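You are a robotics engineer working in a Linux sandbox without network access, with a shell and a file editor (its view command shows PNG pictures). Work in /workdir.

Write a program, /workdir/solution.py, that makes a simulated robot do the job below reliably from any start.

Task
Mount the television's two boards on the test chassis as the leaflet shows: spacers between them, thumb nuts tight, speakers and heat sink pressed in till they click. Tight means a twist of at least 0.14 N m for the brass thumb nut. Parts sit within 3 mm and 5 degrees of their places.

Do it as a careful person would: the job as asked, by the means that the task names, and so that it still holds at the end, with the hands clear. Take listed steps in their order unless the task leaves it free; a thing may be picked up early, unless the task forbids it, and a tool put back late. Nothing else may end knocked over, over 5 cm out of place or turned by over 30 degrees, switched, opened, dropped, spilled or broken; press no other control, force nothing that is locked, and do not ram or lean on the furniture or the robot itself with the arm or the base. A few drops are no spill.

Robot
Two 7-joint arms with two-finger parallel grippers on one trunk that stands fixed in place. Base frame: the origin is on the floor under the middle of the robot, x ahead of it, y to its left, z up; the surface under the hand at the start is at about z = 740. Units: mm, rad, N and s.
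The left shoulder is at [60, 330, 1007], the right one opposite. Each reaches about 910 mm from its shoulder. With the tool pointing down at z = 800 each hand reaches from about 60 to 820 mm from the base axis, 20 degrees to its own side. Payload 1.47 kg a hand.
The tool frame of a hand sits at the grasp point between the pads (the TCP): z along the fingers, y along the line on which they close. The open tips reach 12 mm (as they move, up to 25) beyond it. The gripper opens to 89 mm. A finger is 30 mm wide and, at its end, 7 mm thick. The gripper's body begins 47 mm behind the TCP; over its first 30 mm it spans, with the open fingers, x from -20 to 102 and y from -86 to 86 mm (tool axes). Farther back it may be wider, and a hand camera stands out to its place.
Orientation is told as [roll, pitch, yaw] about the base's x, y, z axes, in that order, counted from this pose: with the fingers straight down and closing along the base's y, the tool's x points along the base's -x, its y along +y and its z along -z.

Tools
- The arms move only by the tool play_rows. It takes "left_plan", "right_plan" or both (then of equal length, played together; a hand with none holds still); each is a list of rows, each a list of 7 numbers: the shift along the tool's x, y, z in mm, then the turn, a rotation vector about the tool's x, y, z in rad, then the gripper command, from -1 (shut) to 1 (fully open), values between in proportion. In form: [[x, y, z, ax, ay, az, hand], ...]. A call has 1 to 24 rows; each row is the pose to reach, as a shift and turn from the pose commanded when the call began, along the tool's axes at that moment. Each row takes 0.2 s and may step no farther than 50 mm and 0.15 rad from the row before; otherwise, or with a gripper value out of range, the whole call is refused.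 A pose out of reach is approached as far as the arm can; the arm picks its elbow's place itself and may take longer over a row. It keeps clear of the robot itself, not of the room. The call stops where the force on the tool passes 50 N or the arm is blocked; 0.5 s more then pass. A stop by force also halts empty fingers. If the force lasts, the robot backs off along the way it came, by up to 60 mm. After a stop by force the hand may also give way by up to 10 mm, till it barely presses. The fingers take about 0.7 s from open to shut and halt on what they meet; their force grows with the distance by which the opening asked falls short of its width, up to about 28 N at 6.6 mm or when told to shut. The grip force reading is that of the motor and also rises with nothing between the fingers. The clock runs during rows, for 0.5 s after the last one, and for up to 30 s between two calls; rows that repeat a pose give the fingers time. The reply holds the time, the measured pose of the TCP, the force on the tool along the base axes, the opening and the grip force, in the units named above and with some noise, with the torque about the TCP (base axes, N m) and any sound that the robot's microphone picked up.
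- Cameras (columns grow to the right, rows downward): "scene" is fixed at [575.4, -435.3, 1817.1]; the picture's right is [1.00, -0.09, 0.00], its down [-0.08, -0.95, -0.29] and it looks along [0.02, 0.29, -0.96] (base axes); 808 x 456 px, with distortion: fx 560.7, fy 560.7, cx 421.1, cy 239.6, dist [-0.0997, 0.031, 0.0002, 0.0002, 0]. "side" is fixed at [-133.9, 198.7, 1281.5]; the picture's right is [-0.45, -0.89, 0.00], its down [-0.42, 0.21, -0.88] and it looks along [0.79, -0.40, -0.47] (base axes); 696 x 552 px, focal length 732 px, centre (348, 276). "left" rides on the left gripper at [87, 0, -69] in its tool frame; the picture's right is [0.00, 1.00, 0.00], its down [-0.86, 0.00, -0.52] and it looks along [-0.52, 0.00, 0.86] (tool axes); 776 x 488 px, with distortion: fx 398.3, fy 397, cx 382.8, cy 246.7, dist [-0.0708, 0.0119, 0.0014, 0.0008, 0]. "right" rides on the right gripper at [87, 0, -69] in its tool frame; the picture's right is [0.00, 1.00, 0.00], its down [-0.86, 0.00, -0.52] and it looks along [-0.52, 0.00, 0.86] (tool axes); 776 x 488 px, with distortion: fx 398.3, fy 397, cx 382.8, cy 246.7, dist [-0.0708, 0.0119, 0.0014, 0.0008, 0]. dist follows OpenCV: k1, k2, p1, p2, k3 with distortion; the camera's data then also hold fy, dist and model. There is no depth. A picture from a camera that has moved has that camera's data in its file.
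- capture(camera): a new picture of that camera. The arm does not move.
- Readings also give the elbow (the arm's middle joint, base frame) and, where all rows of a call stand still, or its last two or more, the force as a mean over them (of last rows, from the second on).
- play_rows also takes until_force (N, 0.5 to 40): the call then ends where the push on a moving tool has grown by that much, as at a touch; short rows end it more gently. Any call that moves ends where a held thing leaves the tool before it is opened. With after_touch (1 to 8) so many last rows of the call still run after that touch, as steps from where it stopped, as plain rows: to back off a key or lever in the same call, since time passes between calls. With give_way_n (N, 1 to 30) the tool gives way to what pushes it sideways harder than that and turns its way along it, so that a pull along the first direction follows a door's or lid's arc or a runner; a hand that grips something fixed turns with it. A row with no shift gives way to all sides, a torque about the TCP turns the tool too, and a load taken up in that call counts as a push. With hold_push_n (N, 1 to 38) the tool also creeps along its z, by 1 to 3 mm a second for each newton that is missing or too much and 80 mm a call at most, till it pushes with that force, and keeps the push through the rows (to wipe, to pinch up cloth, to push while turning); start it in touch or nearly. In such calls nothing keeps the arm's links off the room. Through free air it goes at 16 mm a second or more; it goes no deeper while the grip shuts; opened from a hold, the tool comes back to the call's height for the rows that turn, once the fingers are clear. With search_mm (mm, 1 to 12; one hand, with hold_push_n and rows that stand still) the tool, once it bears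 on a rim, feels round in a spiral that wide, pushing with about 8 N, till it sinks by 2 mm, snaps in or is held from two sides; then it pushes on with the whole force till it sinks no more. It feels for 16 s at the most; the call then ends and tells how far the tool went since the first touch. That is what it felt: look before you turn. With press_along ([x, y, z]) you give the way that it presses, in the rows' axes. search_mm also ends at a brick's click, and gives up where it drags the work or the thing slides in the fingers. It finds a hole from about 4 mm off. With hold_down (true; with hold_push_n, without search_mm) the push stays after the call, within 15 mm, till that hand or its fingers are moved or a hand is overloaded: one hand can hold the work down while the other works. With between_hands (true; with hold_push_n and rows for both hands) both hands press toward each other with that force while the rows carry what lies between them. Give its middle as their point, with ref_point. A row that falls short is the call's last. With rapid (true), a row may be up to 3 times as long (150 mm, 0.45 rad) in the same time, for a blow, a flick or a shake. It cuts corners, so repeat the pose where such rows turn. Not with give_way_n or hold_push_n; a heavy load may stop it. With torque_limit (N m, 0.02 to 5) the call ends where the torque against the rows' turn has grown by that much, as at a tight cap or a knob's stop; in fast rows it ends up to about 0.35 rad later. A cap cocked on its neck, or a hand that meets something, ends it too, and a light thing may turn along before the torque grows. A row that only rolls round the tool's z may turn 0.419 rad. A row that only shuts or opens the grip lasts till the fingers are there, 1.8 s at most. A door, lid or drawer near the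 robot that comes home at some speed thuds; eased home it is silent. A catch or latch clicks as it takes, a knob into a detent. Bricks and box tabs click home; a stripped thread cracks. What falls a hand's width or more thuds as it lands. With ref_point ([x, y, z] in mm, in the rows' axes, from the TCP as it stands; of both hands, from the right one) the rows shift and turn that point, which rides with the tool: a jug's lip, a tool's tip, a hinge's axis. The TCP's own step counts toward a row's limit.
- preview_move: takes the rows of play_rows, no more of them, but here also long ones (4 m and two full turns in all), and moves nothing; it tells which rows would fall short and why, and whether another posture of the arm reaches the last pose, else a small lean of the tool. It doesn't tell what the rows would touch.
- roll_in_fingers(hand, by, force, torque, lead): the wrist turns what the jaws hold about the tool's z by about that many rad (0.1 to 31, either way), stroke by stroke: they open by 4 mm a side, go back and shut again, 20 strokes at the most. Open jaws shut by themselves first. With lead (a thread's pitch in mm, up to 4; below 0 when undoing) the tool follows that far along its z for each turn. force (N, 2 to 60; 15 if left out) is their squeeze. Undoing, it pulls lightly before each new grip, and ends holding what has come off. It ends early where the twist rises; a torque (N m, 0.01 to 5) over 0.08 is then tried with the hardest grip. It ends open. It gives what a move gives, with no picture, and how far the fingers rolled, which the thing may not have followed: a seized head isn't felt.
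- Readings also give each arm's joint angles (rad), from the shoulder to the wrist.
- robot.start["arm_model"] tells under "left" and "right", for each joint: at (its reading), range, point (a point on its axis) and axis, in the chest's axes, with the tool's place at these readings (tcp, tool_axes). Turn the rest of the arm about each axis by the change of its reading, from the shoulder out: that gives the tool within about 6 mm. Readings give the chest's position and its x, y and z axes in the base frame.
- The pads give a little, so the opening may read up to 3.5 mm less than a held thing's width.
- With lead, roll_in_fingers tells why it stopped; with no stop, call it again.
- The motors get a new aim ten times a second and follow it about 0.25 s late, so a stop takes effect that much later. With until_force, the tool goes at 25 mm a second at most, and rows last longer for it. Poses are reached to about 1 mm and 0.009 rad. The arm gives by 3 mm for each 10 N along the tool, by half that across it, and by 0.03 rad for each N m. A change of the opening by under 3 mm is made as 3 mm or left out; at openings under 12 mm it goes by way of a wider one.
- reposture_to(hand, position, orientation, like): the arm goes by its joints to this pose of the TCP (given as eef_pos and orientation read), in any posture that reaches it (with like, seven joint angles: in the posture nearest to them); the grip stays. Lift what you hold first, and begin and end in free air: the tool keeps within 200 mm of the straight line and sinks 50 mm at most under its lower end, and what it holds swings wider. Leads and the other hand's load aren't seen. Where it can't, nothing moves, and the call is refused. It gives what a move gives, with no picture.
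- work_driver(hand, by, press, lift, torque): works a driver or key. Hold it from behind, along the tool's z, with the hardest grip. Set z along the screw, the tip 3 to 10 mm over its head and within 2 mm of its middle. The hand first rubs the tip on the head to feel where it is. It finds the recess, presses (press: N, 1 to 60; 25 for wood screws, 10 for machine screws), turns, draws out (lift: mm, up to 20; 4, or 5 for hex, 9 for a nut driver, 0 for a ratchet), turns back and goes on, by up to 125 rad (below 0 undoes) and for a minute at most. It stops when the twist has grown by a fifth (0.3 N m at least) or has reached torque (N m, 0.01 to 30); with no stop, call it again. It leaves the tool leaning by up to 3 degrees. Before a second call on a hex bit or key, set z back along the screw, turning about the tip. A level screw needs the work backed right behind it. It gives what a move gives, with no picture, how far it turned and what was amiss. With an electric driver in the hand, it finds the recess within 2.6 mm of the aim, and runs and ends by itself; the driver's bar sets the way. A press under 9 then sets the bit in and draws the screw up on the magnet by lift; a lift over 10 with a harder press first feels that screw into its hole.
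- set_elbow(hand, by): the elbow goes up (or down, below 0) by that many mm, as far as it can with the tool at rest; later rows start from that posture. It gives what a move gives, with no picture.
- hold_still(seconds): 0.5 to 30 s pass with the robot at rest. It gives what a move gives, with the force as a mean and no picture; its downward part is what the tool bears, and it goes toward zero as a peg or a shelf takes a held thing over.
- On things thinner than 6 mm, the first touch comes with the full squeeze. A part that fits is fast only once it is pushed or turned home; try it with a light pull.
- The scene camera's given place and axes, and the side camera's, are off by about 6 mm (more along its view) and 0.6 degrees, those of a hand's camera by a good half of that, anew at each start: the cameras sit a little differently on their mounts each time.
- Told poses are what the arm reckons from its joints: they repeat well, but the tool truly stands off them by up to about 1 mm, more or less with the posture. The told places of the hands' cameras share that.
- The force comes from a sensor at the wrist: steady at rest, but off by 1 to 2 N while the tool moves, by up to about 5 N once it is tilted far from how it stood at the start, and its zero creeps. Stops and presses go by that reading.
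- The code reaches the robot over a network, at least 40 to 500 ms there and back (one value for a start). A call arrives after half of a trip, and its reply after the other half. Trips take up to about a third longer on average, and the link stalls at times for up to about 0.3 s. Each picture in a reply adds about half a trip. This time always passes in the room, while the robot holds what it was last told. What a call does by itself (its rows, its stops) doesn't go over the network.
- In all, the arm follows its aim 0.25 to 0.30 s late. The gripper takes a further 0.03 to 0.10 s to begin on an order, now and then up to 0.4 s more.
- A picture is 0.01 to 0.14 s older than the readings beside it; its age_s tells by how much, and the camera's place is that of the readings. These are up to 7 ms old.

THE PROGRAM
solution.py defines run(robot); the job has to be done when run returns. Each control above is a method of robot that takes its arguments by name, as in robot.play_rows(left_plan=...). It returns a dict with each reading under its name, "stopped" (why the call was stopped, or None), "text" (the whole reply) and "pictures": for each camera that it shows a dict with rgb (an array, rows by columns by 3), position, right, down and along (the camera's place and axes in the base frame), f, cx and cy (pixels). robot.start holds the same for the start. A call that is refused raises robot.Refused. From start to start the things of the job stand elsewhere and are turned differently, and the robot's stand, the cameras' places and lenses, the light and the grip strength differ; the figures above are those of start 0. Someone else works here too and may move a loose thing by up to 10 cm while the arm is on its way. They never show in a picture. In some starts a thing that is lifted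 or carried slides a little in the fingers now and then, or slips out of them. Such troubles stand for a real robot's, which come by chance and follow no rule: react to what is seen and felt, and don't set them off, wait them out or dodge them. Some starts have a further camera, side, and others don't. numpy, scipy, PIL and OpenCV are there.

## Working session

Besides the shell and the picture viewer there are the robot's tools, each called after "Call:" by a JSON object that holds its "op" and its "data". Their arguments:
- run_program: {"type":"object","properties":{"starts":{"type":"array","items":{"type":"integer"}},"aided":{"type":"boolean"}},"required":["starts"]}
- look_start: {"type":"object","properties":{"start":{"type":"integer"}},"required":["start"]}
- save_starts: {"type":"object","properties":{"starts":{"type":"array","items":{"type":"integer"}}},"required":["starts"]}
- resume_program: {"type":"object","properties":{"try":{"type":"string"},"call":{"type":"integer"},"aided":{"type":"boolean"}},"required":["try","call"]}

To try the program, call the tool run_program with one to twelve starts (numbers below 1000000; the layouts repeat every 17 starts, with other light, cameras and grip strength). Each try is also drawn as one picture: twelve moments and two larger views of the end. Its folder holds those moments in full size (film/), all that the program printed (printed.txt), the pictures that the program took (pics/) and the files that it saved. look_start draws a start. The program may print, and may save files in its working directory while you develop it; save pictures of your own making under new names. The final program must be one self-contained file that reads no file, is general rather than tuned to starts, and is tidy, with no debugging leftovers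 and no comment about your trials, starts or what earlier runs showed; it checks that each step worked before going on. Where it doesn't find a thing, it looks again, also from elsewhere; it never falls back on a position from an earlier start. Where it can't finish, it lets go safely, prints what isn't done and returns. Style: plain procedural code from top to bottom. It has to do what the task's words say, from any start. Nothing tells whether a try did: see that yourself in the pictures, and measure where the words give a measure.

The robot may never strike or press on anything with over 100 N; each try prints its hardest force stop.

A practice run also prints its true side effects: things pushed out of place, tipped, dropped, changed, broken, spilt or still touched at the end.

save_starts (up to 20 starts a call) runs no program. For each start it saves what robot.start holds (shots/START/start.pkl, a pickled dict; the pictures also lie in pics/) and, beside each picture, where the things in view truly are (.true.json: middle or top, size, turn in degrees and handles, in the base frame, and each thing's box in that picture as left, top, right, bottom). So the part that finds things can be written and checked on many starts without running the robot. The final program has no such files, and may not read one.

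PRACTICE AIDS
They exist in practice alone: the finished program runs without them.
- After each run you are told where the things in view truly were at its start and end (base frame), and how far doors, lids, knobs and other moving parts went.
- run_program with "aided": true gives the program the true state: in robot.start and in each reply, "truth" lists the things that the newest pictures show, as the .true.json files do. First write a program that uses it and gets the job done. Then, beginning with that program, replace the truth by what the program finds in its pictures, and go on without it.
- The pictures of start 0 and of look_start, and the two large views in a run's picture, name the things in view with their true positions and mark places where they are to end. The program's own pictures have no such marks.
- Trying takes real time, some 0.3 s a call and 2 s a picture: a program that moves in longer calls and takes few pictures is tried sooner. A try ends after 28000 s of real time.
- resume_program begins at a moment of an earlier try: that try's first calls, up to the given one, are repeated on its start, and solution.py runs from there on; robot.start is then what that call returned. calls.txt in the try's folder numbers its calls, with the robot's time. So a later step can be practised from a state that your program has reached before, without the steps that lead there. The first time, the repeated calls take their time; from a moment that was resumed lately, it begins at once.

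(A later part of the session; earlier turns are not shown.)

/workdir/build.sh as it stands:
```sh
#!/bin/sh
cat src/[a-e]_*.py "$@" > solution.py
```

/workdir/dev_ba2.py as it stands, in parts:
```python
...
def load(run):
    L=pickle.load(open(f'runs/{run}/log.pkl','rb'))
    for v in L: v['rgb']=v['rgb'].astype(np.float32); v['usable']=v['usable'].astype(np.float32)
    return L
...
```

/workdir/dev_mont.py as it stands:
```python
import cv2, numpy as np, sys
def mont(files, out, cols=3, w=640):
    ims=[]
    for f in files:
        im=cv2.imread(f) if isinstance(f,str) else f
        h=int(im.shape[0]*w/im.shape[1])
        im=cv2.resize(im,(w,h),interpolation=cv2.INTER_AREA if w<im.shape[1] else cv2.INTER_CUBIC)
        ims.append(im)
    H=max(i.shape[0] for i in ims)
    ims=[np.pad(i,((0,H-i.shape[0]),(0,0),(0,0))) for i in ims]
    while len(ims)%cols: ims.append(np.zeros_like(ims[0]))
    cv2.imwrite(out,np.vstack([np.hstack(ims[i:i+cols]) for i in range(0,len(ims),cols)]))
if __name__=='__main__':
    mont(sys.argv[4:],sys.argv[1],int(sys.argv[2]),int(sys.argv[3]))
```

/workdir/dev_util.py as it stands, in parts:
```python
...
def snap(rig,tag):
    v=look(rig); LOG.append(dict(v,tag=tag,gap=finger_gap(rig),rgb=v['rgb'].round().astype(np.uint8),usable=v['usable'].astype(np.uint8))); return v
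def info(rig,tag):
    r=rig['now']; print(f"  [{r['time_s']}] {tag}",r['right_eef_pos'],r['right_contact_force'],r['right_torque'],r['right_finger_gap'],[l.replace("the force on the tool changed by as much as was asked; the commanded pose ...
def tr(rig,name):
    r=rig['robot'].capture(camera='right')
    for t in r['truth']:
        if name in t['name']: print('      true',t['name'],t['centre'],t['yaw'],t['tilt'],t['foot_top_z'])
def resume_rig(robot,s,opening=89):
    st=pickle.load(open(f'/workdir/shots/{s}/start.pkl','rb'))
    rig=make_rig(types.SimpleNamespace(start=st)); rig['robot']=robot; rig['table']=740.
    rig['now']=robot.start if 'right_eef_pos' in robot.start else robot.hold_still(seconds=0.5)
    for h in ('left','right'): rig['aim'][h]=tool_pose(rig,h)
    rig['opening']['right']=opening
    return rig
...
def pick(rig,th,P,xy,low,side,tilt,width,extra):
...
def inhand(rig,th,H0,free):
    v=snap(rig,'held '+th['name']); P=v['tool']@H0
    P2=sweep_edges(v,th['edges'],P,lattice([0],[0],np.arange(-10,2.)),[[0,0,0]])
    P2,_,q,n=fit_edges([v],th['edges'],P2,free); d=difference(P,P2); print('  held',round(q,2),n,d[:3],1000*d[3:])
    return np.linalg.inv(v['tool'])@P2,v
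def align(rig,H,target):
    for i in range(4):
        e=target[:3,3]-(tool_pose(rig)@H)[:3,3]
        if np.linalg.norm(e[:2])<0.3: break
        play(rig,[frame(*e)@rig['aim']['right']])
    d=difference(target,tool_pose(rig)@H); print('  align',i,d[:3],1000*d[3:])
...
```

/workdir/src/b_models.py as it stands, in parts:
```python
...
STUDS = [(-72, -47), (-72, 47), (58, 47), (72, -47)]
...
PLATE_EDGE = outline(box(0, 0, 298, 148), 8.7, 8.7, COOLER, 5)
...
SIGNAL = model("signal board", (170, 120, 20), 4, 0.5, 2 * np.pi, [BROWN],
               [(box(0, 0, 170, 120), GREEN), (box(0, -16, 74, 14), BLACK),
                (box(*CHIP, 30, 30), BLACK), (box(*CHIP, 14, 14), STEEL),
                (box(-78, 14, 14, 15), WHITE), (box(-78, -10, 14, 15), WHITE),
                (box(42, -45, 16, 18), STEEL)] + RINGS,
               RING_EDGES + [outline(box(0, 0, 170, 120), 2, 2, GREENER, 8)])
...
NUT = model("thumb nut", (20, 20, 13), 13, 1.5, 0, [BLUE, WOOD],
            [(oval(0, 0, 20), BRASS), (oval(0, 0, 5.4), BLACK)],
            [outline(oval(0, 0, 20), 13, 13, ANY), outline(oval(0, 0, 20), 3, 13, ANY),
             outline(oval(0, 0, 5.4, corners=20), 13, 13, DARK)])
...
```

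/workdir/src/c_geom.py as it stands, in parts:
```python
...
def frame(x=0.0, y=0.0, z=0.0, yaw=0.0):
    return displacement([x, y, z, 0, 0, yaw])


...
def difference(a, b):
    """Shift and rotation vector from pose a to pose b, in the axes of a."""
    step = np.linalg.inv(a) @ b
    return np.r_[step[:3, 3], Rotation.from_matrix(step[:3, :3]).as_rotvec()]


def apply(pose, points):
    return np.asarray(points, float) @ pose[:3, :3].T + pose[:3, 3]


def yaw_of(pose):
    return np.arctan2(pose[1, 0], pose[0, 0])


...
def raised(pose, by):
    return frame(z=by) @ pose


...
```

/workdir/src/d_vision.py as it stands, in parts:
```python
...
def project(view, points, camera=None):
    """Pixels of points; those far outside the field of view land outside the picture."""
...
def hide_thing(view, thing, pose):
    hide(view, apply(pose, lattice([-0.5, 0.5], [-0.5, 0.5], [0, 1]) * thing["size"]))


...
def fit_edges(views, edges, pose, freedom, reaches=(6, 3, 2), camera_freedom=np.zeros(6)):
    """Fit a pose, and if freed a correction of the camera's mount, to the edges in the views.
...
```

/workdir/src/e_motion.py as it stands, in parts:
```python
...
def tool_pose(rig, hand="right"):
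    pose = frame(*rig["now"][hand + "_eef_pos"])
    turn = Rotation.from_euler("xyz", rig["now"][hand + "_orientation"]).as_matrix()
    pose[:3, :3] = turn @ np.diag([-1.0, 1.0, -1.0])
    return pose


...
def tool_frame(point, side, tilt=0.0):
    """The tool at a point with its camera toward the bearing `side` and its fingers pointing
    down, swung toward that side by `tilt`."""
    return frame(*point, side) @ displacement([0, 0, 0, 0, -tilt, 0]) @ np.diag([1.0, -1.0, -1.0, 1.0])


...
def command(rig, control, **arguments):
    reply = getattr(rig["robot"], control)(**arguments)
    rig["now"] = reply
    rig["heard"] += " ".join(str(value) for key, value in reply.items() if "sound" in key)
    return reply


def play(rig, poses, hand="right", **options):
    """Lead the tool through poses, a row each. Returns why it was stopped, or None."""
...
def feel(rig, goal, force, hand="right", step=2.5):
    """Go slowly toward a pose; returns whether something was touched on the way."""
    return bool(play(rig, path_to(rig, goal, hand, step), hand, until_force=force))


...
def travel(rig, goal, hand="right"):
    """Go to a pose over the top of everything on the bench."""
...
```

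View /workdir/v/a.png

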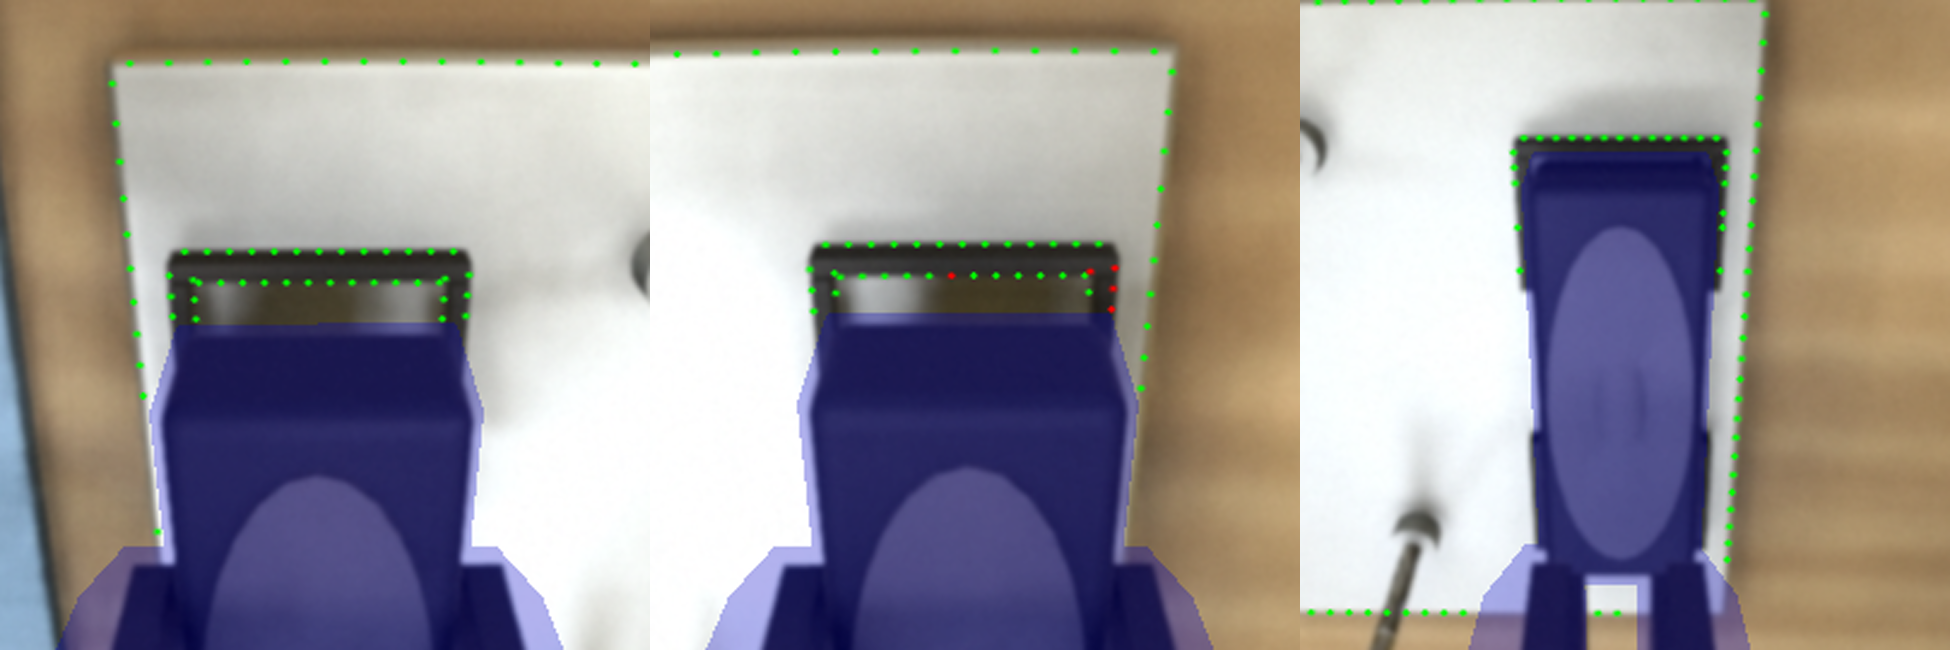

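```bash
cd /workdir && cat > dev_p.py <<'EOF'
def run_(robot):
    rig=resume_rig(robot,12,28)
    C,corr=pickle.load(open('/workdir/v/cal12.pkl','rb')); rig['correction']=corr
    u=yaw_of(C); stud=STUDS[0]
    H=pick(rig,NUT,frame(409,78,748,u+np.pi/2),(0,0),4,0,0,20,12); print(H[:3,3])
    S=C@frame(*stud,62)
    travel(rig,tool_frame(apply(S,[0,0,12+28]),u)); H,v=inhand(rig,NUT,H,[.5,.5,2,.005,.005,0]); print(H[:3,3])
    hide_thing(v,NUT,v['tool']@H)
    B,_,q,n=fit_edges([v],SIGNAL['edges'],raised(C,45),[2,2,1,.003,.003,.01]); print('board',difference(raised(C,45),B),q,n)
    C2,_,q,n=fit_edges([v],PLATE_EDGE,C,[2,2,1,.002,.002,.005]); print('chassis',difference(C,C2),q,n)
    S=B@frame(*stud,17)
    play(rig,[frame(*(apply(S,[0,0,2])-(tool_pose(rig)@H)[:3,3]))@rig['aim']['right']]); align(rig,H,raised(S,2)); snap(rig,'above')
    t=feel(rig,raised(rig['aim']['right'],-12),4,step=1.0); info(rig,'touch'); print(difference(S,tool_pose(rig)@H)[:3],(np.linalg.inv(S)@tool_pose(rig))[:3,3]); tr(rig,'nut')
    t=feel(rig,raised(rig['aim']['right'],-12),8,step=1.0); info(rig,'touch'); print(difference(S,tool_pose(rig)@H)[:3]); snap(rig,'on')
    for by in (3.0,6.28,6.28):
        r=command(rig,'roll_in_fingers',hand='right',by=by,force=15,torque=0.2,lead=1.0); info(rig,'roll'); print(r['right_orientation'],r['right_joint angles']); tr(rig,'nut'); snap(rig,'rolled')
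EOF
./build.sh dev_util.py dev_p.py
```

```text
(no output)
```

Call:
{"op": "resume_program", "data": {"try": "010_start12", "call": 199, "aided": true}}

```text
start 12: the program ran to its end; ended at 324 s after 34 calls; force stops 0; side effects: none; picture: runs/013_start12/film.png
truly, at the start (base frame, mm): steel test chassis middle [482.0, -163.0, 771.0], turned -90.0 degrees; orange television supply board middle [362.0, -495.0, 771.0], turned -91.0 degrees; green television signal board middle [508.0, -497.0, 770.0], turned -91.0 degrees; white nylon spacer middle [460.0, 123.0, 761.0], turned -91.0 degrees; white nylon spacer middle [458.0, 31.0, 761.0], turned -91.0 degrees; white nylon spacer middle [410.0, 124.0, 761.0], turned -91.0 degrees; white nylon spacer middle [408.0, 32.0, 761.0], turned -91.0 degrees; brass thumb nut middle [409.0, 78.0, 754.0], turned -91.0 degrees; brass thumb nut middle [357.0, 125.0, 754.0], turned -91.0 degrees; brass thumb nut middle [356.0, 79.0, 754.0], turned -91.0 degrees; brass thumb nut middle [374.0, 15.0, 754.0], turned -70.0 degrees; finned heat sink middle [459.0, 77.0, 756.0], turned -91.0 degrees; black oblong speaker middle [542.0, 110.0, 759.0], turned -91.0 degrees; black oblong speaker middle [540.0, 40.0, 759.0], turned -91.0 degrees; pegged parts board middle [459.0, 77.0, 748.0], turned -91.0 degrees; white spinner cap middle [595.0, -264.0, 1378.0], turned -90.0 degrees
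truly, at the end (base frame, mm): steel test chassis middle [482.0, -163.0, 771.0], turned -90.0 degrees; orange television supply board middle [482.0, -162.0, 768.0], turned -89.0 degrees; green television signal board middle [508.0, -497.0, 770.0], turned -91.0 degrees; white nylon spacer middle [433.0, -91.0, 772.0], turned 178.0 degrees; white nylon spacer middle [461.0, 33.0, 761.0], turned -91.0 degrees; white nylon spacer middle [530.0, -221.0, 772.0], turned -179.0 degrees; white nylon spacer middle [363.0, -187.0, 746.0], turned -100.0 degrees; brass thumb nut middle [464.0, -108.0, 769.0], turned -154.0 degrees; brass thumb nut middle [359.0, 127.0, 754.0], turned -91.0 degrees; brass thumb nut middle [358.0, 81.0, 754.0], turned -91.0 degrees; brass thumb nut middle [376.0, 17.0, 754.0], turned -70.0 degrees; finned heat sink middle [461.0, 79.0, 756.0], turned -91.0 degrees; black oblong speaker middle [474.0, -38.0, 766.0], turned -90.0 degrees; black oblong speaker middle [480.0, -285.0, 763.0], turned -89.0 degrees; pegged parts board middle [461.0, 78.0, 748.0], turned -91.0 degrees; television leaflet middle [737.0, -287.0, 873.0], turned -87.0 degrees
 29.38]
  held 0.91 53 [ 0.01  0.08 -0.04] [ 5.1  -6.25  0.  ]
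[-1.69  0.84 29.43]
board [ 0.35  0.23 -0.49 -0.   -0.   -0.  ] 0.26 26
chassis [ 0.22 -0.1   0.52 -0.   -0.    0.  ] 0.8513513513513513 63
  align 3 [-0.22  0.75 -0.75] [ 9.87 -0.55  2.39]
  [299.8] touch [434.5, -93.2, 831.5] [0.1, -0.6, 0.5] [0.05, 0.04, 0.0] 19.5 ['stopped in row 5 (right hand): TOUCH'] []
[-0.12  0.25  0.65] [ 1.7   1.   30.07]
      true brass thumb nut [436.0, -92.0, 809.0] 179.0 1 [802.0, 815.0]
      true brass thumb nut [359.0, 127.0, 754.0] -91.0 0 [748.0, 761.0]
      true brass thumb nut [358.0, 81.0, 754.0] -91.0 0 [748.0, 761.0]
      true brass thumb nut [376.0, 17.0, 754.0] -70.0 0 [748.0, 761.0]
  [301.9] touch [434.7, -93.2, 831.5] [0.2, -0.4, 0.5] [0.06, 0.01, 0.01] 19.5 ['stopped in row 6 (right hand): TOUCH'] []
[-0.12  0.45  0.65]
  [318.3] roll [435.6, -93.6, 828.0] [0.0, -0.2, 0.2] [0.02, -0.02, 0.0] 0.0 ['fingers rolled: 0.698', 'strokes: 1', 'stopped: the grip shut on nothing'] ['fingers rolled', 'strokes']
[-0.004, -0.002, 2.979] [0.684, 0.133, -0.124, 2.323, 0.031, 0.684, 0.7]
      true brass thumb nut [464.0, -108.0, 769.0] -154.0 58 [754.0, 783.0]
      true brass thumb nut [359.0, 127.0, 754.0] -91.0 0 [748.0, 761.0]
      true brass thumb nut [358.0, 81.0, 754.0] -91.0 0 [748.0, 761.0]
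      true brass thumb nut [376.0, 17.0, 754.0] -70.0 0 [748.0, 761.0]
  [321.1] roll [435.6, -93.6, 828.0] [0.2, -0.3, 0.2] [0.03, 0.01, 0.01] 0.0 ['fingers rolled: 0.0', 'strokes: 0', 'stopped: the jaws are shut, and hold nothing'] ['fingers rolled', 'strokes']
[-0.004, -0.002, 2.979] [0.684, 0.133, -0.124, 2.323, 0.031, 0.684, 0.7]
      true brass thumb nut [464.0, -108.0, 769.0] -154.0 58 [754.0, 783.0]
      true brass thumb nut [359.0, 127.0, 754.0] -91.0 0 [748.0, 761.0]
      true brass thumb nut [358.0, 81.0, 754.0] -91.0 0 [748.0, 761.0]
      true brass thumb nut [376.0, 17.0, 754.0] -70.0 0 [748.0, 761.0]
  [323.9] roll [435.6, -93.6, 828.0] [0.3, -0.2, 0.4] [0.03, 0.03, 0.01] 0.0 ['fingers rolled: 0.0', 'strokes: 0', 'stopped: the jaws are shut, and hold nothing'] ['fingers rolled', 'strokes']
[-0.004, -0.002, 2.979] [0.684, 0.133, -0.124, 2.323, 0.031, 0.684, 0.7]
      true brass thumb nut [464.0, -108.0, 769.0] -154.0 58 [754.0, 783.0]
      true brass thumb nut [359.0, 127.0, 754.0] -91.0 0 [748.0, 761.0]
      true brass thumb nut [358.0, 81.0, 754.0] -91.0 0 [748.0, 761.0]
      true brass thumb nut [376.0, 17.0, 754.0] -70.0 0 [748.0, 761.0]
```

```bash
cd /workdir && cut -c1-430 runs/013_start12/printed.txt; cat runs/013_start12/calls.txt | tail -22
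```

```text
thumb nut 1.0 [1.41 1.99 0.   0.   0.   0.  ]
  [284.0] shut [411.1, 80.4, 777.1] [0.2, -0.2, 0.4] [0.02, 0.02, 0.01] 19.5 [] []
  shut 1.0 [-0.16  0.04  0.    0.    0.    0.  ]
[-1.7   0.92 29.38]
  held 0.91 53 [ 0.01  0.08 -0.04] [ 5.1  -6.25  0.  ]
[-1.69  0.84 29.43]
board [ 0.35  0.23 -0.49 -0.   -0.   -0.  ] 0.26 26
chassis [ 0.22 -0.1   0.52 -0.   -0.    0.  ] 0.8513513513513513 63
  align 3 [-0.22  0.75 -0.75] [ 9.87 -0.55  2.39]
  [299.8] touch [434.5, -93.2, 831.5] [0.1, -0.6, 0.5] [0.05, 0.04, 0.0] 19.5 ['stopped in row 5 (right hand): TOUCH'] []
[-0.12  0.25  0.65] [ 1.7   1.   30.07]
      true brass thumb nut [436.0, -92.0, 809.0] 179.0 1 [802.0, 815.0]
      true brass thumb nut [359.0, 127.0, 754.0] -91.0 0 [748.0, 761.0]
      true brass thumb nut [358.0, 81.0, 754.0] -91.0 0 [748.0, 761.0]
      true brass thumb nut [376.0, 17.0, 754.0] -70.0 0 [748.0, 761.0]
  [301.9] touch [434.7, -93.2, 831.5] [0.2, -0.4, 0.5] [0.06, 0.01, 0.01] 19.5 ['stopped in row 6 (right hand): TOUCH'] []
[-0.12  0.45  0.65]
  [318.3] roll [435.6, -93.6, 828.0] [0.0, -0.2, 0.2] [0.02, -0.02, 0.0] 0.0 ['fingers rolled: 0.698', 'strokes: 1', 'stopped: the grip shut on nothing'] ['fingers rolled', 'strokes']
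[-0.004, -0.002, 2.979] [0.684, 0.133, -0.124, 2.323, 0.031, 0.684, 0.7]
      true brass thumb nut [464.0, -108.0, 769.0] -154.0 58 [754.0, 783.0]
      true brass thumb nut [359.0, 127.0, 754.0] -91.0 0 [748.0, 761.0]
      true brass thumb nut [358.0, 81.0, 754.0] -91.0 0 [748.0, 761.0]
      true brass thumb nut [376.0, 17.0, 754.0] -70.0 0 [748.0, 761.0]
  [321.1] roll [435.6, -93.6, 828.0] [0.2, -0.3, 0.2] [0.03, 0.01, 0.01] 0.0 ['fingers rolled: 0.0', 'strokes: 0', 'stopped: the jaws are shut, and hold nothing'] ['fingers rolled', 'strokes']
[-0.004, -0.002, 2.979] [0.684, 0.133, -0.124, 2.323, 0.031, 0.684, 0.7]
      true brass thumb nut [464.0, -108.0, 769.0] -154.0 58 [754.0, 783.0]
      true brass thumb nut [359.0, 127.0, 754.0] -91.0 0 [748.0, 761.0]
      true brass thumb nut [358.0, 81.0, 754.0] -91.0 0 [748.0, 761.0]
      true brass thumb nut [376.0, 17.0, 754.0] -70.0 0 [748.0, 761.0]
  [323.9] roll [435.6, -93.6, 828.0] [0.3, -0.2, 0.4] [0.03, 0.03, 0.01] 0.0 ['fingers rolled: 0.0', 'strokes: 0', 'stopped: the jaws are shut, and hold nothing'] ['fingers rolled', 'strokes']
[-0.004, -0.002, 2.979] [0.684, 0.133, -0.124, 2.323, 0.031, 0.684, 0.7]
      true brass thumb nut [464.0, -108.0, 769.0] -154.0 58 [754.0, 783.0]
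      true brass thumb nut [359.0, 127.0, 754.0] -91.0 0 [748.0, 761.0]
      true brass thumb nut [358.0, 81.0, 754.0] -91.0 0 [748.0, 761.0]
      true brass thumb nut [376.0, 17.0, 754.0] -70.0 0 [748.0, 761.0]
212 291.7 s play_rows
213 292.8 s play_rows
214 293.0 s capture
215 294.2 s play_rows
216 295.1 s play_rows
217 296.0 s play_rows
218 296.9 s play_rows
219 297.8 s play_rows
220 298.0 s capture
221 299.8 s play_rows
222 300.0 s capture
223 301.9 s play_rows
224 302.1 s capture
225 318.3 s roll_in_fingers
226 318.5 s capture
227 318.8 s capture
228 321.1 s roll_in_fingers
229 321.3 s capture
230 321.6 s capture
231 323.9 s roll_in_fingers
232 324.0 s capture
233 324.3 s capture
```

```bash
cd /workdir
cat > dev_t1.py <<'EOF'
from dev_ba2 import *
from dev_mont import mont
B=load('013_start12'); print([v['tag'] for v in B])
C,corr=pickle.load(open('v/cal12.pkl','rb'))
ims=[]
for i in (1,2,3,4):
    v=B[i]; im=(255*(v['rgb'][...,::-1]/255)**.6).astype(np.uint8)
    k=6; x0,y0=320,230; im=cv2.resize(im[y0:y0+160,x0:x0+125],None,fx=k,fy=k,interpolation=cv2.INTER_CUBIC)
    def dot(P,c):
        for p in project(v,P): cv2.circle(im,tuple(((p-[x0,y0]+.5)*k).astype(int)),2,c,-1)
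    dot(apply(C,[[-72,-47,z] for z in range(20,63,3)]),(0,0,255))
    dot(apply(v['tool'],[[0,0,z] for z in range(10,40,3)]),(0,255,0))
    dot(apply(v['tool'],[[x,s*9.75,25] for s in(-1,1) for x in (15,10,5,0)]),(255,0,0))
    ims.append(im)
mont(ims,'v/a.png',4,500)
EOF
python3 dev_t1.py
```

```text
['hover thumb nut', 'shut thumb nut', 'held thumb nut', 'above', 'on', 'rolled', 'rolled', 'rolled']
```

View /workdir/v/a.png

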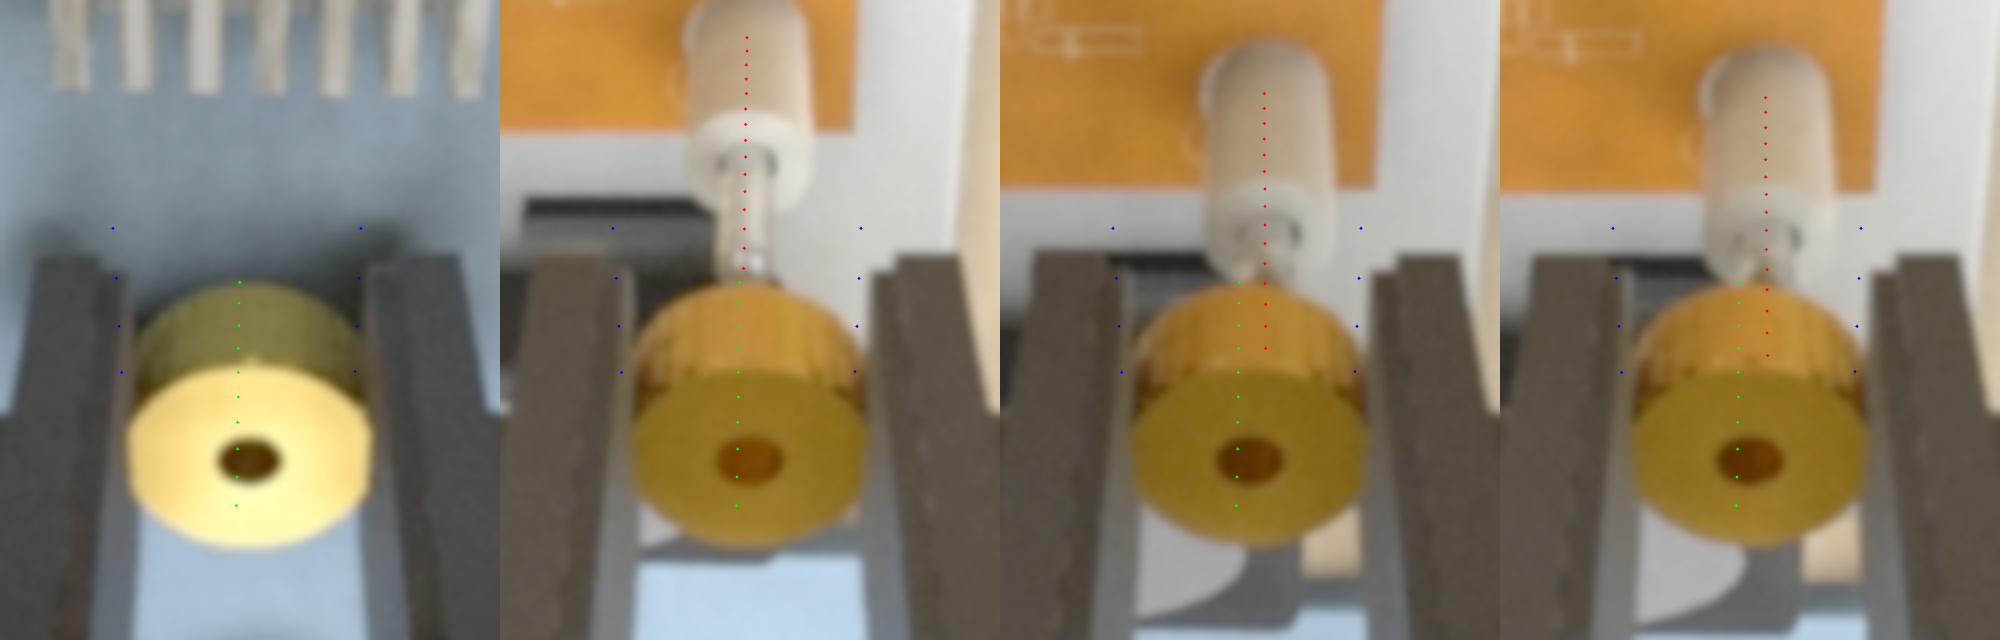

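```bash
cd /workdir && cat > dev_p.py <<'EOF'
def run_(robot):
    rig=resume_rig(robot,12,28)
    rng=np.random.default_rng(1); D=[]
    def rec(tag):
        D.append((tag,rig['aim']['right'].copy(),tool_pose(rig),rig['now']['right_joint angles']))
    G=tool_frame((480,-150,880),0.3); travel(rig,G); rec('start')
    for i in range(25):
        play(rig,[frame(0.15*i,0,0)@G]); rec('rampx')
    for i in range(25):
        play(rig,[frame(0,0.15*i,0)@G]); rec('rampy')
    for i in range(20):
        T=frame(0.15*i,0,0)@G; play(rig,[raised(T,6),raised(T,6),raised(T,3),T]); rec('overx')
    for i in range(20):
        T=frame(0,0.15*i,0)@G; play(rig,[raised(T,6),raised(T,6),raised(T,3),T]); rec('overy')
    for i in range(20):
        play(rig,[raised(G,-0.7*i)]); rec('down')
    for i in range(4):
        play(rig,[rig['aim']['right']]*3); rec('still')
    pickle.dump(D,open('d.pkl','wb'))
EOF
./build.sh dev_util.py dev_p.py
```

```text
(no output)
```

Call:
{"op": "resume_program", "data": {"try": "010_start12", "call": 10}}

```text
start 12: the program ran to its end; ended at 148 s after 115 calls; force stops 0; side effects: none; picture: runs/014_start12/film.png
truly, at the start (base frame, mm): steel test chassis middle [482.0, -163.0, 771.0], turned -90.0 degrees; orange television supply board middle [362.0, -495.0, 771.0], turned -91.0 degrees; green television signal board middle [508.0, -497.0, 770.0], turned -91.0 degrees; white nylon spacer middle [460.0, 123.0, 761.0], turned -91.0 degrees; white nylon spacer middle [458.0, 31.0, 761.0], turned -91.0 degrees; white nylon spacer middle [410.0, 124.0, 761.0], turned -91.0 degrees; white nylon spacer middle [408.0, 32.0, 761.0], turned -91.0 degrees; brass thumb nut middle [409.0, 78.0, 754.0], turned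 -91.0 degrees; brass thumb nut middle [357.0, 125.0, 754.0], turned -91.0 degrees; brass thumb nut middle [356.0, 79.0, 754.0], turned -91.0 degrees; brass thumb nut middle [374.0, 15.0, 754.0], turned -70.0 degrees; finned heat sink middle [459.0, 77.0, 756.0], turned -91.0 degrees; black oblong speaker middle [542.0, 110.0, 759.0], turned -91.0 degrees; black oblong speaker middle [540.0, 40.0, 759.0], turned -91.0 degrees; pegged parts board middle [459.0, 77.0, 748.0], turned -91.0 degrees; white spinner cap middle [595.0, -264.0, 1378.0], turned -90.0 degrees
truly, at the end (base frame, mm): steel test chassis middle [482.0, -163.0, 771.0], turned -90.0 degrees; orange television supply board middle [362.0, -495.0, 771.0], turned -91.0 degrees; green television signal board middle [508.0, -497.0, 770.0], turned -91.0 degrees; white nylon spacer middle [460.0, 123.0, 761.0], turned -91.0 degrees; white nylon spacer middle [458.0, 31.0, 761.0], turned -91.0 degrees; white nylon spacer middle [410.0, 124.0, 761.0], turned -91.0 degrees; white nylon spacer middle [408.0, 32.0, 761.0], turned -91.0 degrees; brass thumb nut middle [409.0, 78.0, 754.0], turned -91.0 degrees; brass thumb nut middle [357.0, 125.0, 754.0], turned -91.0 degrees; brass thumb nut middle [356.0, 79.0, 754.0], turned -91.0 degrees; brass thumb nut middle [374.0, 15.0, 754.0], turned -70.0 degrees; finned heat sink middle [459.0, 77.0, 756.0], turned -91.0 degrees; black oblong speaker middle [542.0, 110.0, 759.0], turned -91.0 degrees; black oblong speaker middle [540.0, 40.0, 759.0], turned -91.0 degrees; pegged parts board middle [459.0, 77.0, 748.0], turned -91.0 degrees; television leaflet middle [737.0, -287.0, 873.0], turned -87.0 degrees
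```

```bash
cd /workdir && cat > dev_t1.py <<'EOF'
from dev_geo import *
D=pickle.load(open('runs/014_start12/d.pkl','rb'))
np.set_printoptions(precision=1)
for tag,a,m,q in D:
    r=Rotation.from_matrix(m[:3,:3]@a[:3,:3].T).as_rotvec()*1e3
    print(tag,(a[:3,3]-[480,-150,880]).round(2).tolist(),'err',m[:3,3]-a[:3,3],r,(np.array(q)*1000-np.array(D[0][3])*1000).round().astype(int))
EOF
python3 dev_t1.py
```

```text
start [0.0, 0.0, 0.0] err [ 0.  -0.4  0.3] [-4.4  0.7  0.6] [0 0 0 0 0 0 0]
rampx [0.0, 0.0, 0.0] err [ 0.  -0.2  0.5] [-2.5  1.3  0.6] [0 0 0 0 1 0 0]
rampx [0.15, 0.0, 0.0] err [-0.1 -0.2  0.4] [-2.5  1.3  0.6] [0 0 0 0 1 0 0]
rampx [0.3, 0.0, 0.0] err [0.6 0.3 0.4] [-2.5  1.3  0.6] [-1  4  0 -4  3  1 -2]
rampx [0.45, 0.0, 0.0] err [0.4 0.3 0.4] [-2.5  1.3  0.6] [-1  4  0 -4  3  1 -2]
rampx [0.6, 0.0, 0.0] err [0.3 0.3 0.4] [-2.5  1.3  0.6] [-1  4  0 -4  3  1 -2]
rampx [0.75, 0.0, 0.0] err [0.1 0.3 0.4] [-2.5  1.3  0.6] [-1  4  0 -4  3  1 -2]
rampx [0.9, 0.0, 0.0] err [0.  0.3 0.4] [-2.5  1.3  0.6] [-1  4  0 -4  3  1 -2]
rampx [1.05, 0.0, 0.0] err [-0.2  0.3  0.4] [-2.5  1.3  0.6] [-1  4  0 -4  3  1 -2]
rampx [1.2, 0.0, 0.0] err [-0.3  0.3  0.4] [-2.5  1.3  0.6] [-1  4  0 -4  3  1 -2]
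rampx [1.35, 0.0, 0.0] err [-0.5  0.3  0.4] [-2.5  1.3  0.6] [-1  4  0 -4  3  1 -2]
rampx [1.5, 0.0, 0.0] err [-0.6  0.3  0.4] [-2.5  1.3  0.6] [-1  4  0 -4  3  1 -2]
rampx [1.65, 0.0, 0.0] err [0.6 0.2 0.3] [-2.5  1.3  0.6] [-3  9  0 -9  7  1 -7]
rampx [1.8, 0.0, 0.0] err [0.3 0.2 0.3] [-2.5  1.3  0.6] [-3  7  0 -9  7  1 -7]
rampx [1.95, 0.0, 0.0] err [0.2 0.2 0.3] [-2.5  1.3  0.6] [-3  7  0 -9  7  1 -7]
rampx [2.1, 0.0, 0.0] err [0.  0.2 0.3] [-2.5  1.3  0.6] [-3  9  0 -9  7  1 -7]
rampx [2.25, 0.0, 0.0] err [-0.1  0.2  0.3] [-2.5  1.3  0.6] [-3  9  0 -9  7  1 -7]
rampx [2.4, 0.0, 0.0] err [-0.3  0.2  0.3] [-2.5  1.3  0.6] [-3  9  0 -9  7  1 -7]
rampx [2.55, 0.0, 0.0] err [-0.4  0.2  0.3] [-2.5  1.3  0.6] [-3  9  0 -9  7  1 -7]
rampx [2.7, 0.0, 0.0] err [-0.6  0.2  0.3] [-2.5  1.3  0.6] [-3  9  0 -9  7  1 -7]
rampx [2.85, 0.0, 0.0] err [-0.8  0.2  0.3] [-2.5  1.3  0.6] [-3  9  0 -9  7  1 -7]
rampx [3.0, 0.0, 0.0] err [-0.9  0.2  0.3] [-2.5  1.3  0.6] [-3  9  0 -9  7  1 -7]
rampx [3.15, 0.0, 0.0] err [-1.   0.2  0.3] [-2.5  1.3  0.6] [-3  9  0 -9  7  1 -7]
rampx [3.3, 0.0, 0.0] err [-0.2  0.7  0.2] [-2.5  1.3  0.6] [ -3  12   0 -12  10   3  -9]
rampx [3.45, 0.0, 0.0] err [-0.3  0.6  0.2] [-2.5  1.3  0.6] [ -3  12   0 -12  10   3  -9]
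rampx [3.6, 0.0, 0.0] err [-0.5  0.6  0.2] [-2.5  1.3  0.6] [ -3  12   0 -12  10   3  -9]
rampy [0.0, 0.0, 0.0] err [-0.7  0.8  0.2] [-2.5  1.3  0.6] [ 0 -1  1  2  0  0  3]
rampy [0.0, 0.15, 0.0] err [-0.5  0.7  0.2] [-2.5  1.3  0.6] [0 0 1 0 0 0 2]
rampy [0.0, 0.3, 0.0] err [-0.5  0.5  0.2] [-2.5  1.3  0.6] [0 0 1 0 0 0 2]
rampy [0.0, 0.45, 0.0] err [-0.5  0.4  0.2] [-2.5  1.3  0.6] [0 0 1 0 0 0 2]
rampy [0.0, 0.6, 0.0] err [-0.5  0.2  0.2] [-2.5  1.3  0.6] [0 0 1 0 0 0 2]
rampy [0.0, 0.75, 0.0] err [-0.5  0.1  0.2] [-2.5  1.3  0.6] [0 0 1 0 0 0 2]
rampy [0.0, 0.9, 0.0] err [-0.5 -0.1  0.2] [-2.5  1.3  0.6] [0 0 1 0 0 0 2]
rampy [0.0, 1.05, 0.0] err [-1.1  0.4  0.3] [-2.5  1.3  0.6] [ 0 -1  3  2  0  0  5]
rampy [0.0, 1.2, 0.0] err [-0.9  0.1  0.3] [-2.5  1.3  0.6] [ 0 -1  3  2  0  0  3]
rampy [0.0, 1.35, 0.0] err [-0.9 -0.   0.3] [-2.5  1.3  0.6] [ 0 -1  3  2  0  0  3]
rampy [0.0, 1.5, 0.0] err [-0.9 -0.2  0.3] [-2.5  1.3  0.6] [ 0 -1  3  2  0  0  3]
rampy [0.0, 1.65, 0.0] err [-0.9 -0.3  0.3] [-2.5  1.3  0.6] [ 0 -1  3  2  0  0  3]
rampy [0.0, 1.8, 0.0] err [-0.9 -0.5  0.3] [-2.5  1.3  0.6] [ 0 -1  3  2  0  0  3]
rampy [0.0, 1.95, 0.0] err [-0.9 -0.6  0.3] [-2.5  1.3  0.6] [ 0 -1  3  2  0  0  3]
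rampy [0.0, 2.1, 0.0] err [-0.9 -0.8  0.3] [-2.5  1.3  0.6] [ 0 -1  3  2  0  0  3]
rampy [0.0, 2.25, 0.0] err [-1.6  0.2  0.4] [-2.5  1.3  0.6] [ 2 -1  3  2  0  0  7]
rampy [0.0, 2.4, 0.0] err [-1.6 -0.1  0.4] [-2.5  1.3  0.6] [ 2 -1  3  2  0  0  7]
rampy [0.0, 2.55, 0.0] err [-1.6 -0.2  0.4] [-2.5  1.3  0.6] [ 2 -1  3  2  0  0  7]
rampy [0.0, 2.7, 0.0] err [-1.6 -0.4  0.4] [-2.5  1.3  0.6] [ 2 -1  3  2  0  0  7]
rampy [0.0, 2.85, 0.0] err [-1.6 -0.5  0.4] [-2.5  1.3  0.6] [ 2 -1  3  2  0  0  7]
rampy [0.0, 3.0, 0.0] err [-1.6 -0.7  0.4] [-2.5  1.3  0.6] [ 2 -1  3  2  0  0  7]
rampy [0.0, 3.15, 0.0] err [-1.6 -0.8  0.4] [-2.5  1.3  0.6] [ 2 -1  3  2  0  0  7]
rampy [0.0, 3.3, 0.0] err [-1.6 -1.   0.4] [-2.5  1.3  0.6] [ 2 -1  3  2  0  0  7]
rampy [0.0, 3.45, 0.0] err [-1.6 -1.1  0.4] [-2.5  1.3  0.6] [ 2 -1  3  2  0  0  7]
rampy [0.0, 3.6, 0.0] err [-1.6 -1.3  0.4] [-2.5  1.3  0.6] [ 2 -1  3  2  0  0  7]
overx [0.0, 0.0, 0.0] err [-1.  -0.3  0.4] [-2.5  1.3  0.6] [-3 -3  5  3 -2  0  3]
overx [0.15, 0.0, 0.0] err [-1.2 -0.4  0.3] [-2.5  1.3  0.6] [-7 -5  7  5 -4 -2  3]
overx [0.3, 0.0, 0.0] err [-1.4 -0.4  0.4] [-2.5  1.3  0.6] [-8 -5 10  5 -4  0  3]
overx [0.45, 0.0, 0.0] err [-1.6 -0.3  0. ] [-2.5  1.3  0.6] [-12  -5  12   5  -4  -2   3]
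overx [0.6, 0.0, 0.0] err [-1.3 -0.7  0.3] [-2.5  1.3  0.6] [-15  -5  14   3  -4  -2   2]
overx [0.75, 0.0, 0.0] err [-1.1 -0.6  0.2] [-2.5  1.3  0.6] [-17  -3  17   2  -4   0   2]
overx [0.9, 0.0, 0.0] err [-1.4 -0.6  0.3] [-2.5  1.3  0.6] [-21  -3  19   3  -4   0   3]
overx [1.05, 0.0, 0.0] err [-1.4 -0.4  0.2] [-2.5  1.3  0.6] [-22  -3  22   2  -4   0   3]
overx [1.2, 0.0, 0.0] err [-1.7 -0.6  0.3] [-2.5  1.3  0.6] [-26  -5  26   3  -6   0   3]
overx [1.35, 0.0, 0.0] err [-1.7 -0.3 -0.1] [-2.5  1.3  0.6] [-28  -1  28   2  -4   0   3]
overx [1.5, 0.0, 0.0] err [-2.  -0.4  0.3] [-2.5  1.3  0.6] [-31  -5  31   2  -6   0   3]
overx [1.65, 0.0, 0.0] err [-1.8 -0.1 -0.2] [-2.5  1.3  0.6] [-33  -1  33   0  -4   0   3]
overx [1.8, 0.0, 0.0] err [-1.8 -0.1  0.2] [-2.5  1.3  0.6] [-36  -3  36   0  -4   0   3]
overx [1.95, 0.0, 0.0] err [-2.3 -0.3 -0.3] [-2.5  1.3  0.6] [-38  -3  38   2  -6  -2   3]
overx [2.1, 0.0, 0.0] err [-2.2  0.   0.1] [-2.5  1.3  0.6] [-42  -1  42   0  -4  -2   3]
overx [2.25, 0.0, 0.0] err [-2.6 -0.1  0.5] [-2.5  1.3  0.6] [-43  -3  45   0  -6   0   5]
overx [2.4, 0.0, 0.0] err [-2.9  0.  -0.2] [-2.5  1.3  0.6] [-47  -3  47   2  -6  -2   5]
overx [2.55, 0.0, 0.0] err [-2.9  0.1  0. ] [-2.5  1.3  0.6] [-49  -3  50   0  -6   0   5]
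overx [2.7, 0.0, 0.0] err [-2.5 -0.1  0. ] [-2.5  1.3  0.6] [-52  -1  52  -2  -6   0   3]
overx [2.85, 0.0, 0.0] err [-2.2  0.2  0.2] [-2.5  1.3  0.6] [-56   0  56  -4  -6   1   3]
overy [0.0, 0.0, 0.0] err [-2.3 -0.1  0.2] [-2.5  1.3  0.6] [-56 -10  57   9 -13  -4  12]
overy [0.0, 0.15, 0.0] err [-2.4 -0.2  0.5] [-2.5  1.3  0.6] [-57 -12  61   9 -13  -2  12]
overy [0.0, 0.3, 0.0] err [-2.3 -0.4 -0.1] [-2.5  1.3  0.6] [-61 -10  62   9 -13  -4  12]
overy [0.0, 0.45, 0.0] err [-2.1 -0.3  0.1] [-2.5  1.3  0.6] [-63 -10  66   7 -13  -2  12]
overy [0.0, 0.6, 0.0] err [-2.5 -0.7  0.3] [-2.5  1.3  0.6] [-64 -12  68   9 -14  -2  14]
overy [0.0, 0.75, 0.0] err [-2.3 -0.6  0.3] [-2.5  1.3  0.6] [-68 -10  71   7 -13  -2  12]
overy [0.0, 0.9, 0.0] err [-2.6 -0.8  0. ] [-2.5  1.3  0.6] [-70 -12  73   9 -14  -4  14]
overy [0.0, 1.05, 0.0] err [-2.5 -0.6  0. ] [-2.5  1.3  0.6] [-71 -10  76   7 -14  -2  14]
overy [0.0, 1.2, 0.0] err [-2.6 -0.7 -0.1] [-2.5  1.3  0.6] [-75 -12  78   9 -14  -4  14]
overy [0.0, 1.35, 0.0] err [-2.4 -0.7  0.2] [-2.5  1.3  0.6] [-77 -10  82   7 -14  -2  16]
overy [0.0, 1.5, 0.0] err [-2.6 -0.8  0.2] [-2.5  1.3  0.6] [-80 -12  83   7 -14  -2  16]
overy [0.0, 1.65, 0.0] err [-2.6 -1.1 -0.4] [-2.5  1.3  0.6] [-82 -10  87   9 -14  -4  16]
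overy [0.0, 1.8, 0.0] err [-2.6 -1.2  0.4] [-2.5  1.3  0.6] [-85 -12  89   7 -16  -2  16]
overy [0.0, 1.95, 0.0] err [-2.2 -0.6  0.5] [0.  0.  0.6] [-87 -12  92   7 -16  -2  16]
overy [0.0, 2.1, 0.0] err [-2.5 -1.2  0.5] [-2.5  1.3  0.6] [-89 -12  94   7 -16  -2  17]
overy [0.0, 2.25, 0.0] err [-2.8 -0.9 -0.1] [-2.5  1.3  0.6] [-90 -12  97   9 -16  -4  17]
overy [0.0, 2.4, 0.0] err [-2.5 -0.8  0.2] [-2.5  1.3  0.6] [-94 -12 101   7 -16  -2  17]
overy [0.0, 2.55, 0.0] err [-2.8 -1.2  0.8] [-2.5  1.3  0.6] [-96 -14 103   7 -18  -2  19]
overy [0.0, 2.7, 0.0] err [-3.  -1.3  0.4] [-2.5  1.3  0.6] [-97 -14 104   9 -18  -2  19]
overy [0.0, 2.85, 0.0] err [-2.7 -1.2  0.5] [-0.6  1.9  0.6] [-101  -12  108    7  -18   -4   19]
down [0.0, 0.0, 0.0] err [-2.7 -1.3 -0.4] [-2.5  1.3  0.6] [-104  -15  106   12  -18   -4   14]
down [0.0, 0.0, -0.7] err [-2.7 -1.2  0.4] [-2.5  1.3  0.6] [-103  -15  106   12  -20   -4   14]
down [0.0, 0.0, -1.4] err [-2.7 -1.2  0.1] [-2.5  1.3  0.6] [-104  -12  106   12  -18   -7   14]
down [0.0, 0.0, -2.1] err [-2.8 -1.1 -0.1] [-2.5  1.3  0.6] [-104  -10  106   14  -16  -11   12]
down [0.0, 0.0, -2.8] err [-2.8 -1.1  0.7] [-2.5  1.3  0.6] [-104  -10  106   14  -16  -11   12]
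down [0.0, 0.0, -3.5] err [-2.7 -0.9  0.3] [-2.5  1.3  0.6] [-104   -8  106   16  -14  -12   12]
down [0.0, 0.0, -4.2] err [-3.  -1.4 -0.1] [-2.5  1.3  0.6] [-104   -7  108   16  -13  -16   10]
down [0.0, 0.0, -4.9] err [-2.9 -1.4  0.7] [-2.5  1.3  0.6] [-104   -7  108   16  -13  -16   10]
down [0.0, 0.0, -5.6] err [-2.9 -1.1  0.3] [-2.5  1.3  0.6] [-106   -5  108   17  -13  -18   10]
down [0.0, 0.0, -6.3] err [-2.9 -1.1 -0.1] [-2.5  1.3  0.6] [-106   -3  108   19  -11  -21    9]
down [0.0, 0.0, -7.0] err [-2.9 -1.1 -0.3] [-2.5  1.3  0.6] [-106   -1  108   19   -9  -25    7]
down [0.0, 0.0, -7.7] err [-2.9 -1.1  0.5] [-2.5  1.3  0.6] [-106   -1  108   19   -9  -25    7]
down [0.0, 0.0, -8.4] err [-2.8 -0.9  0.1] [-2.5  1.3  0.6] [-106    0  108   21   -7  -26    7]
down [0.0, 0.0, -9.1] err [-3.2 -1.1 -0.2] [-2.5  1.3  0.6] [-108    4  110   22   -6  -30    5]
down [0.0, 0.0, -9.8] err [-3.1 -1.1  0.6] [-2.5  1.3  0.6] [-108    2  110   22   -6  -30    5]
down [0.0, 0.0, -10.5] err [-2.9 -1.   0.2] [-2.5  1.3  0.6] [-108    6  110   22   -6  -33    5]
down [0.0, 0.0, -11.2] err [-2.8 -1.  -0.2] [-2.5  1.3  0.6] [-108    7  110   24   -4  -35    3]
down [0.0, 0.0, -11.9] err [-2.8 -1.   0.6] [-2.5  1.3  0.6] [-108    7  110   24   -4  -35    3]
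down [0.0, 0.0, -12.6] err [-2.9 -1.   0.3] [-2.5  1.3  0.6] [-108    9  110   26   -2  -39    2]
down [0.0, 0.0, -13.3] err [-3.  -0.9  0. ] [-2.5  1.3  0.6] [-110   11  111   26    0  -42    2]
still [0.0, 0.0, -13.3] err [-2.9 -0.9  0.1] [-2.5  1.3  0.6] [-110   11  111   26    0  -42    2]
still [0.0, 0.0, -13.3] err [-2.9 -0.9  0.1] [-2.5  1.3  0.6] [-110   11  111   26    0  -42    2]
still [0.0, 0.0, -13.3] err [-2.9 -0.9  0.1] [-2.5  1.3  0.6] [-110   11  111   26    0  -42    2]
still [0.0, 0.0, -13.3] err [-2.9 -0.9  0.1] [-2.5  1.3  0.6] [-108   11  111   26    0  -42    2]
```

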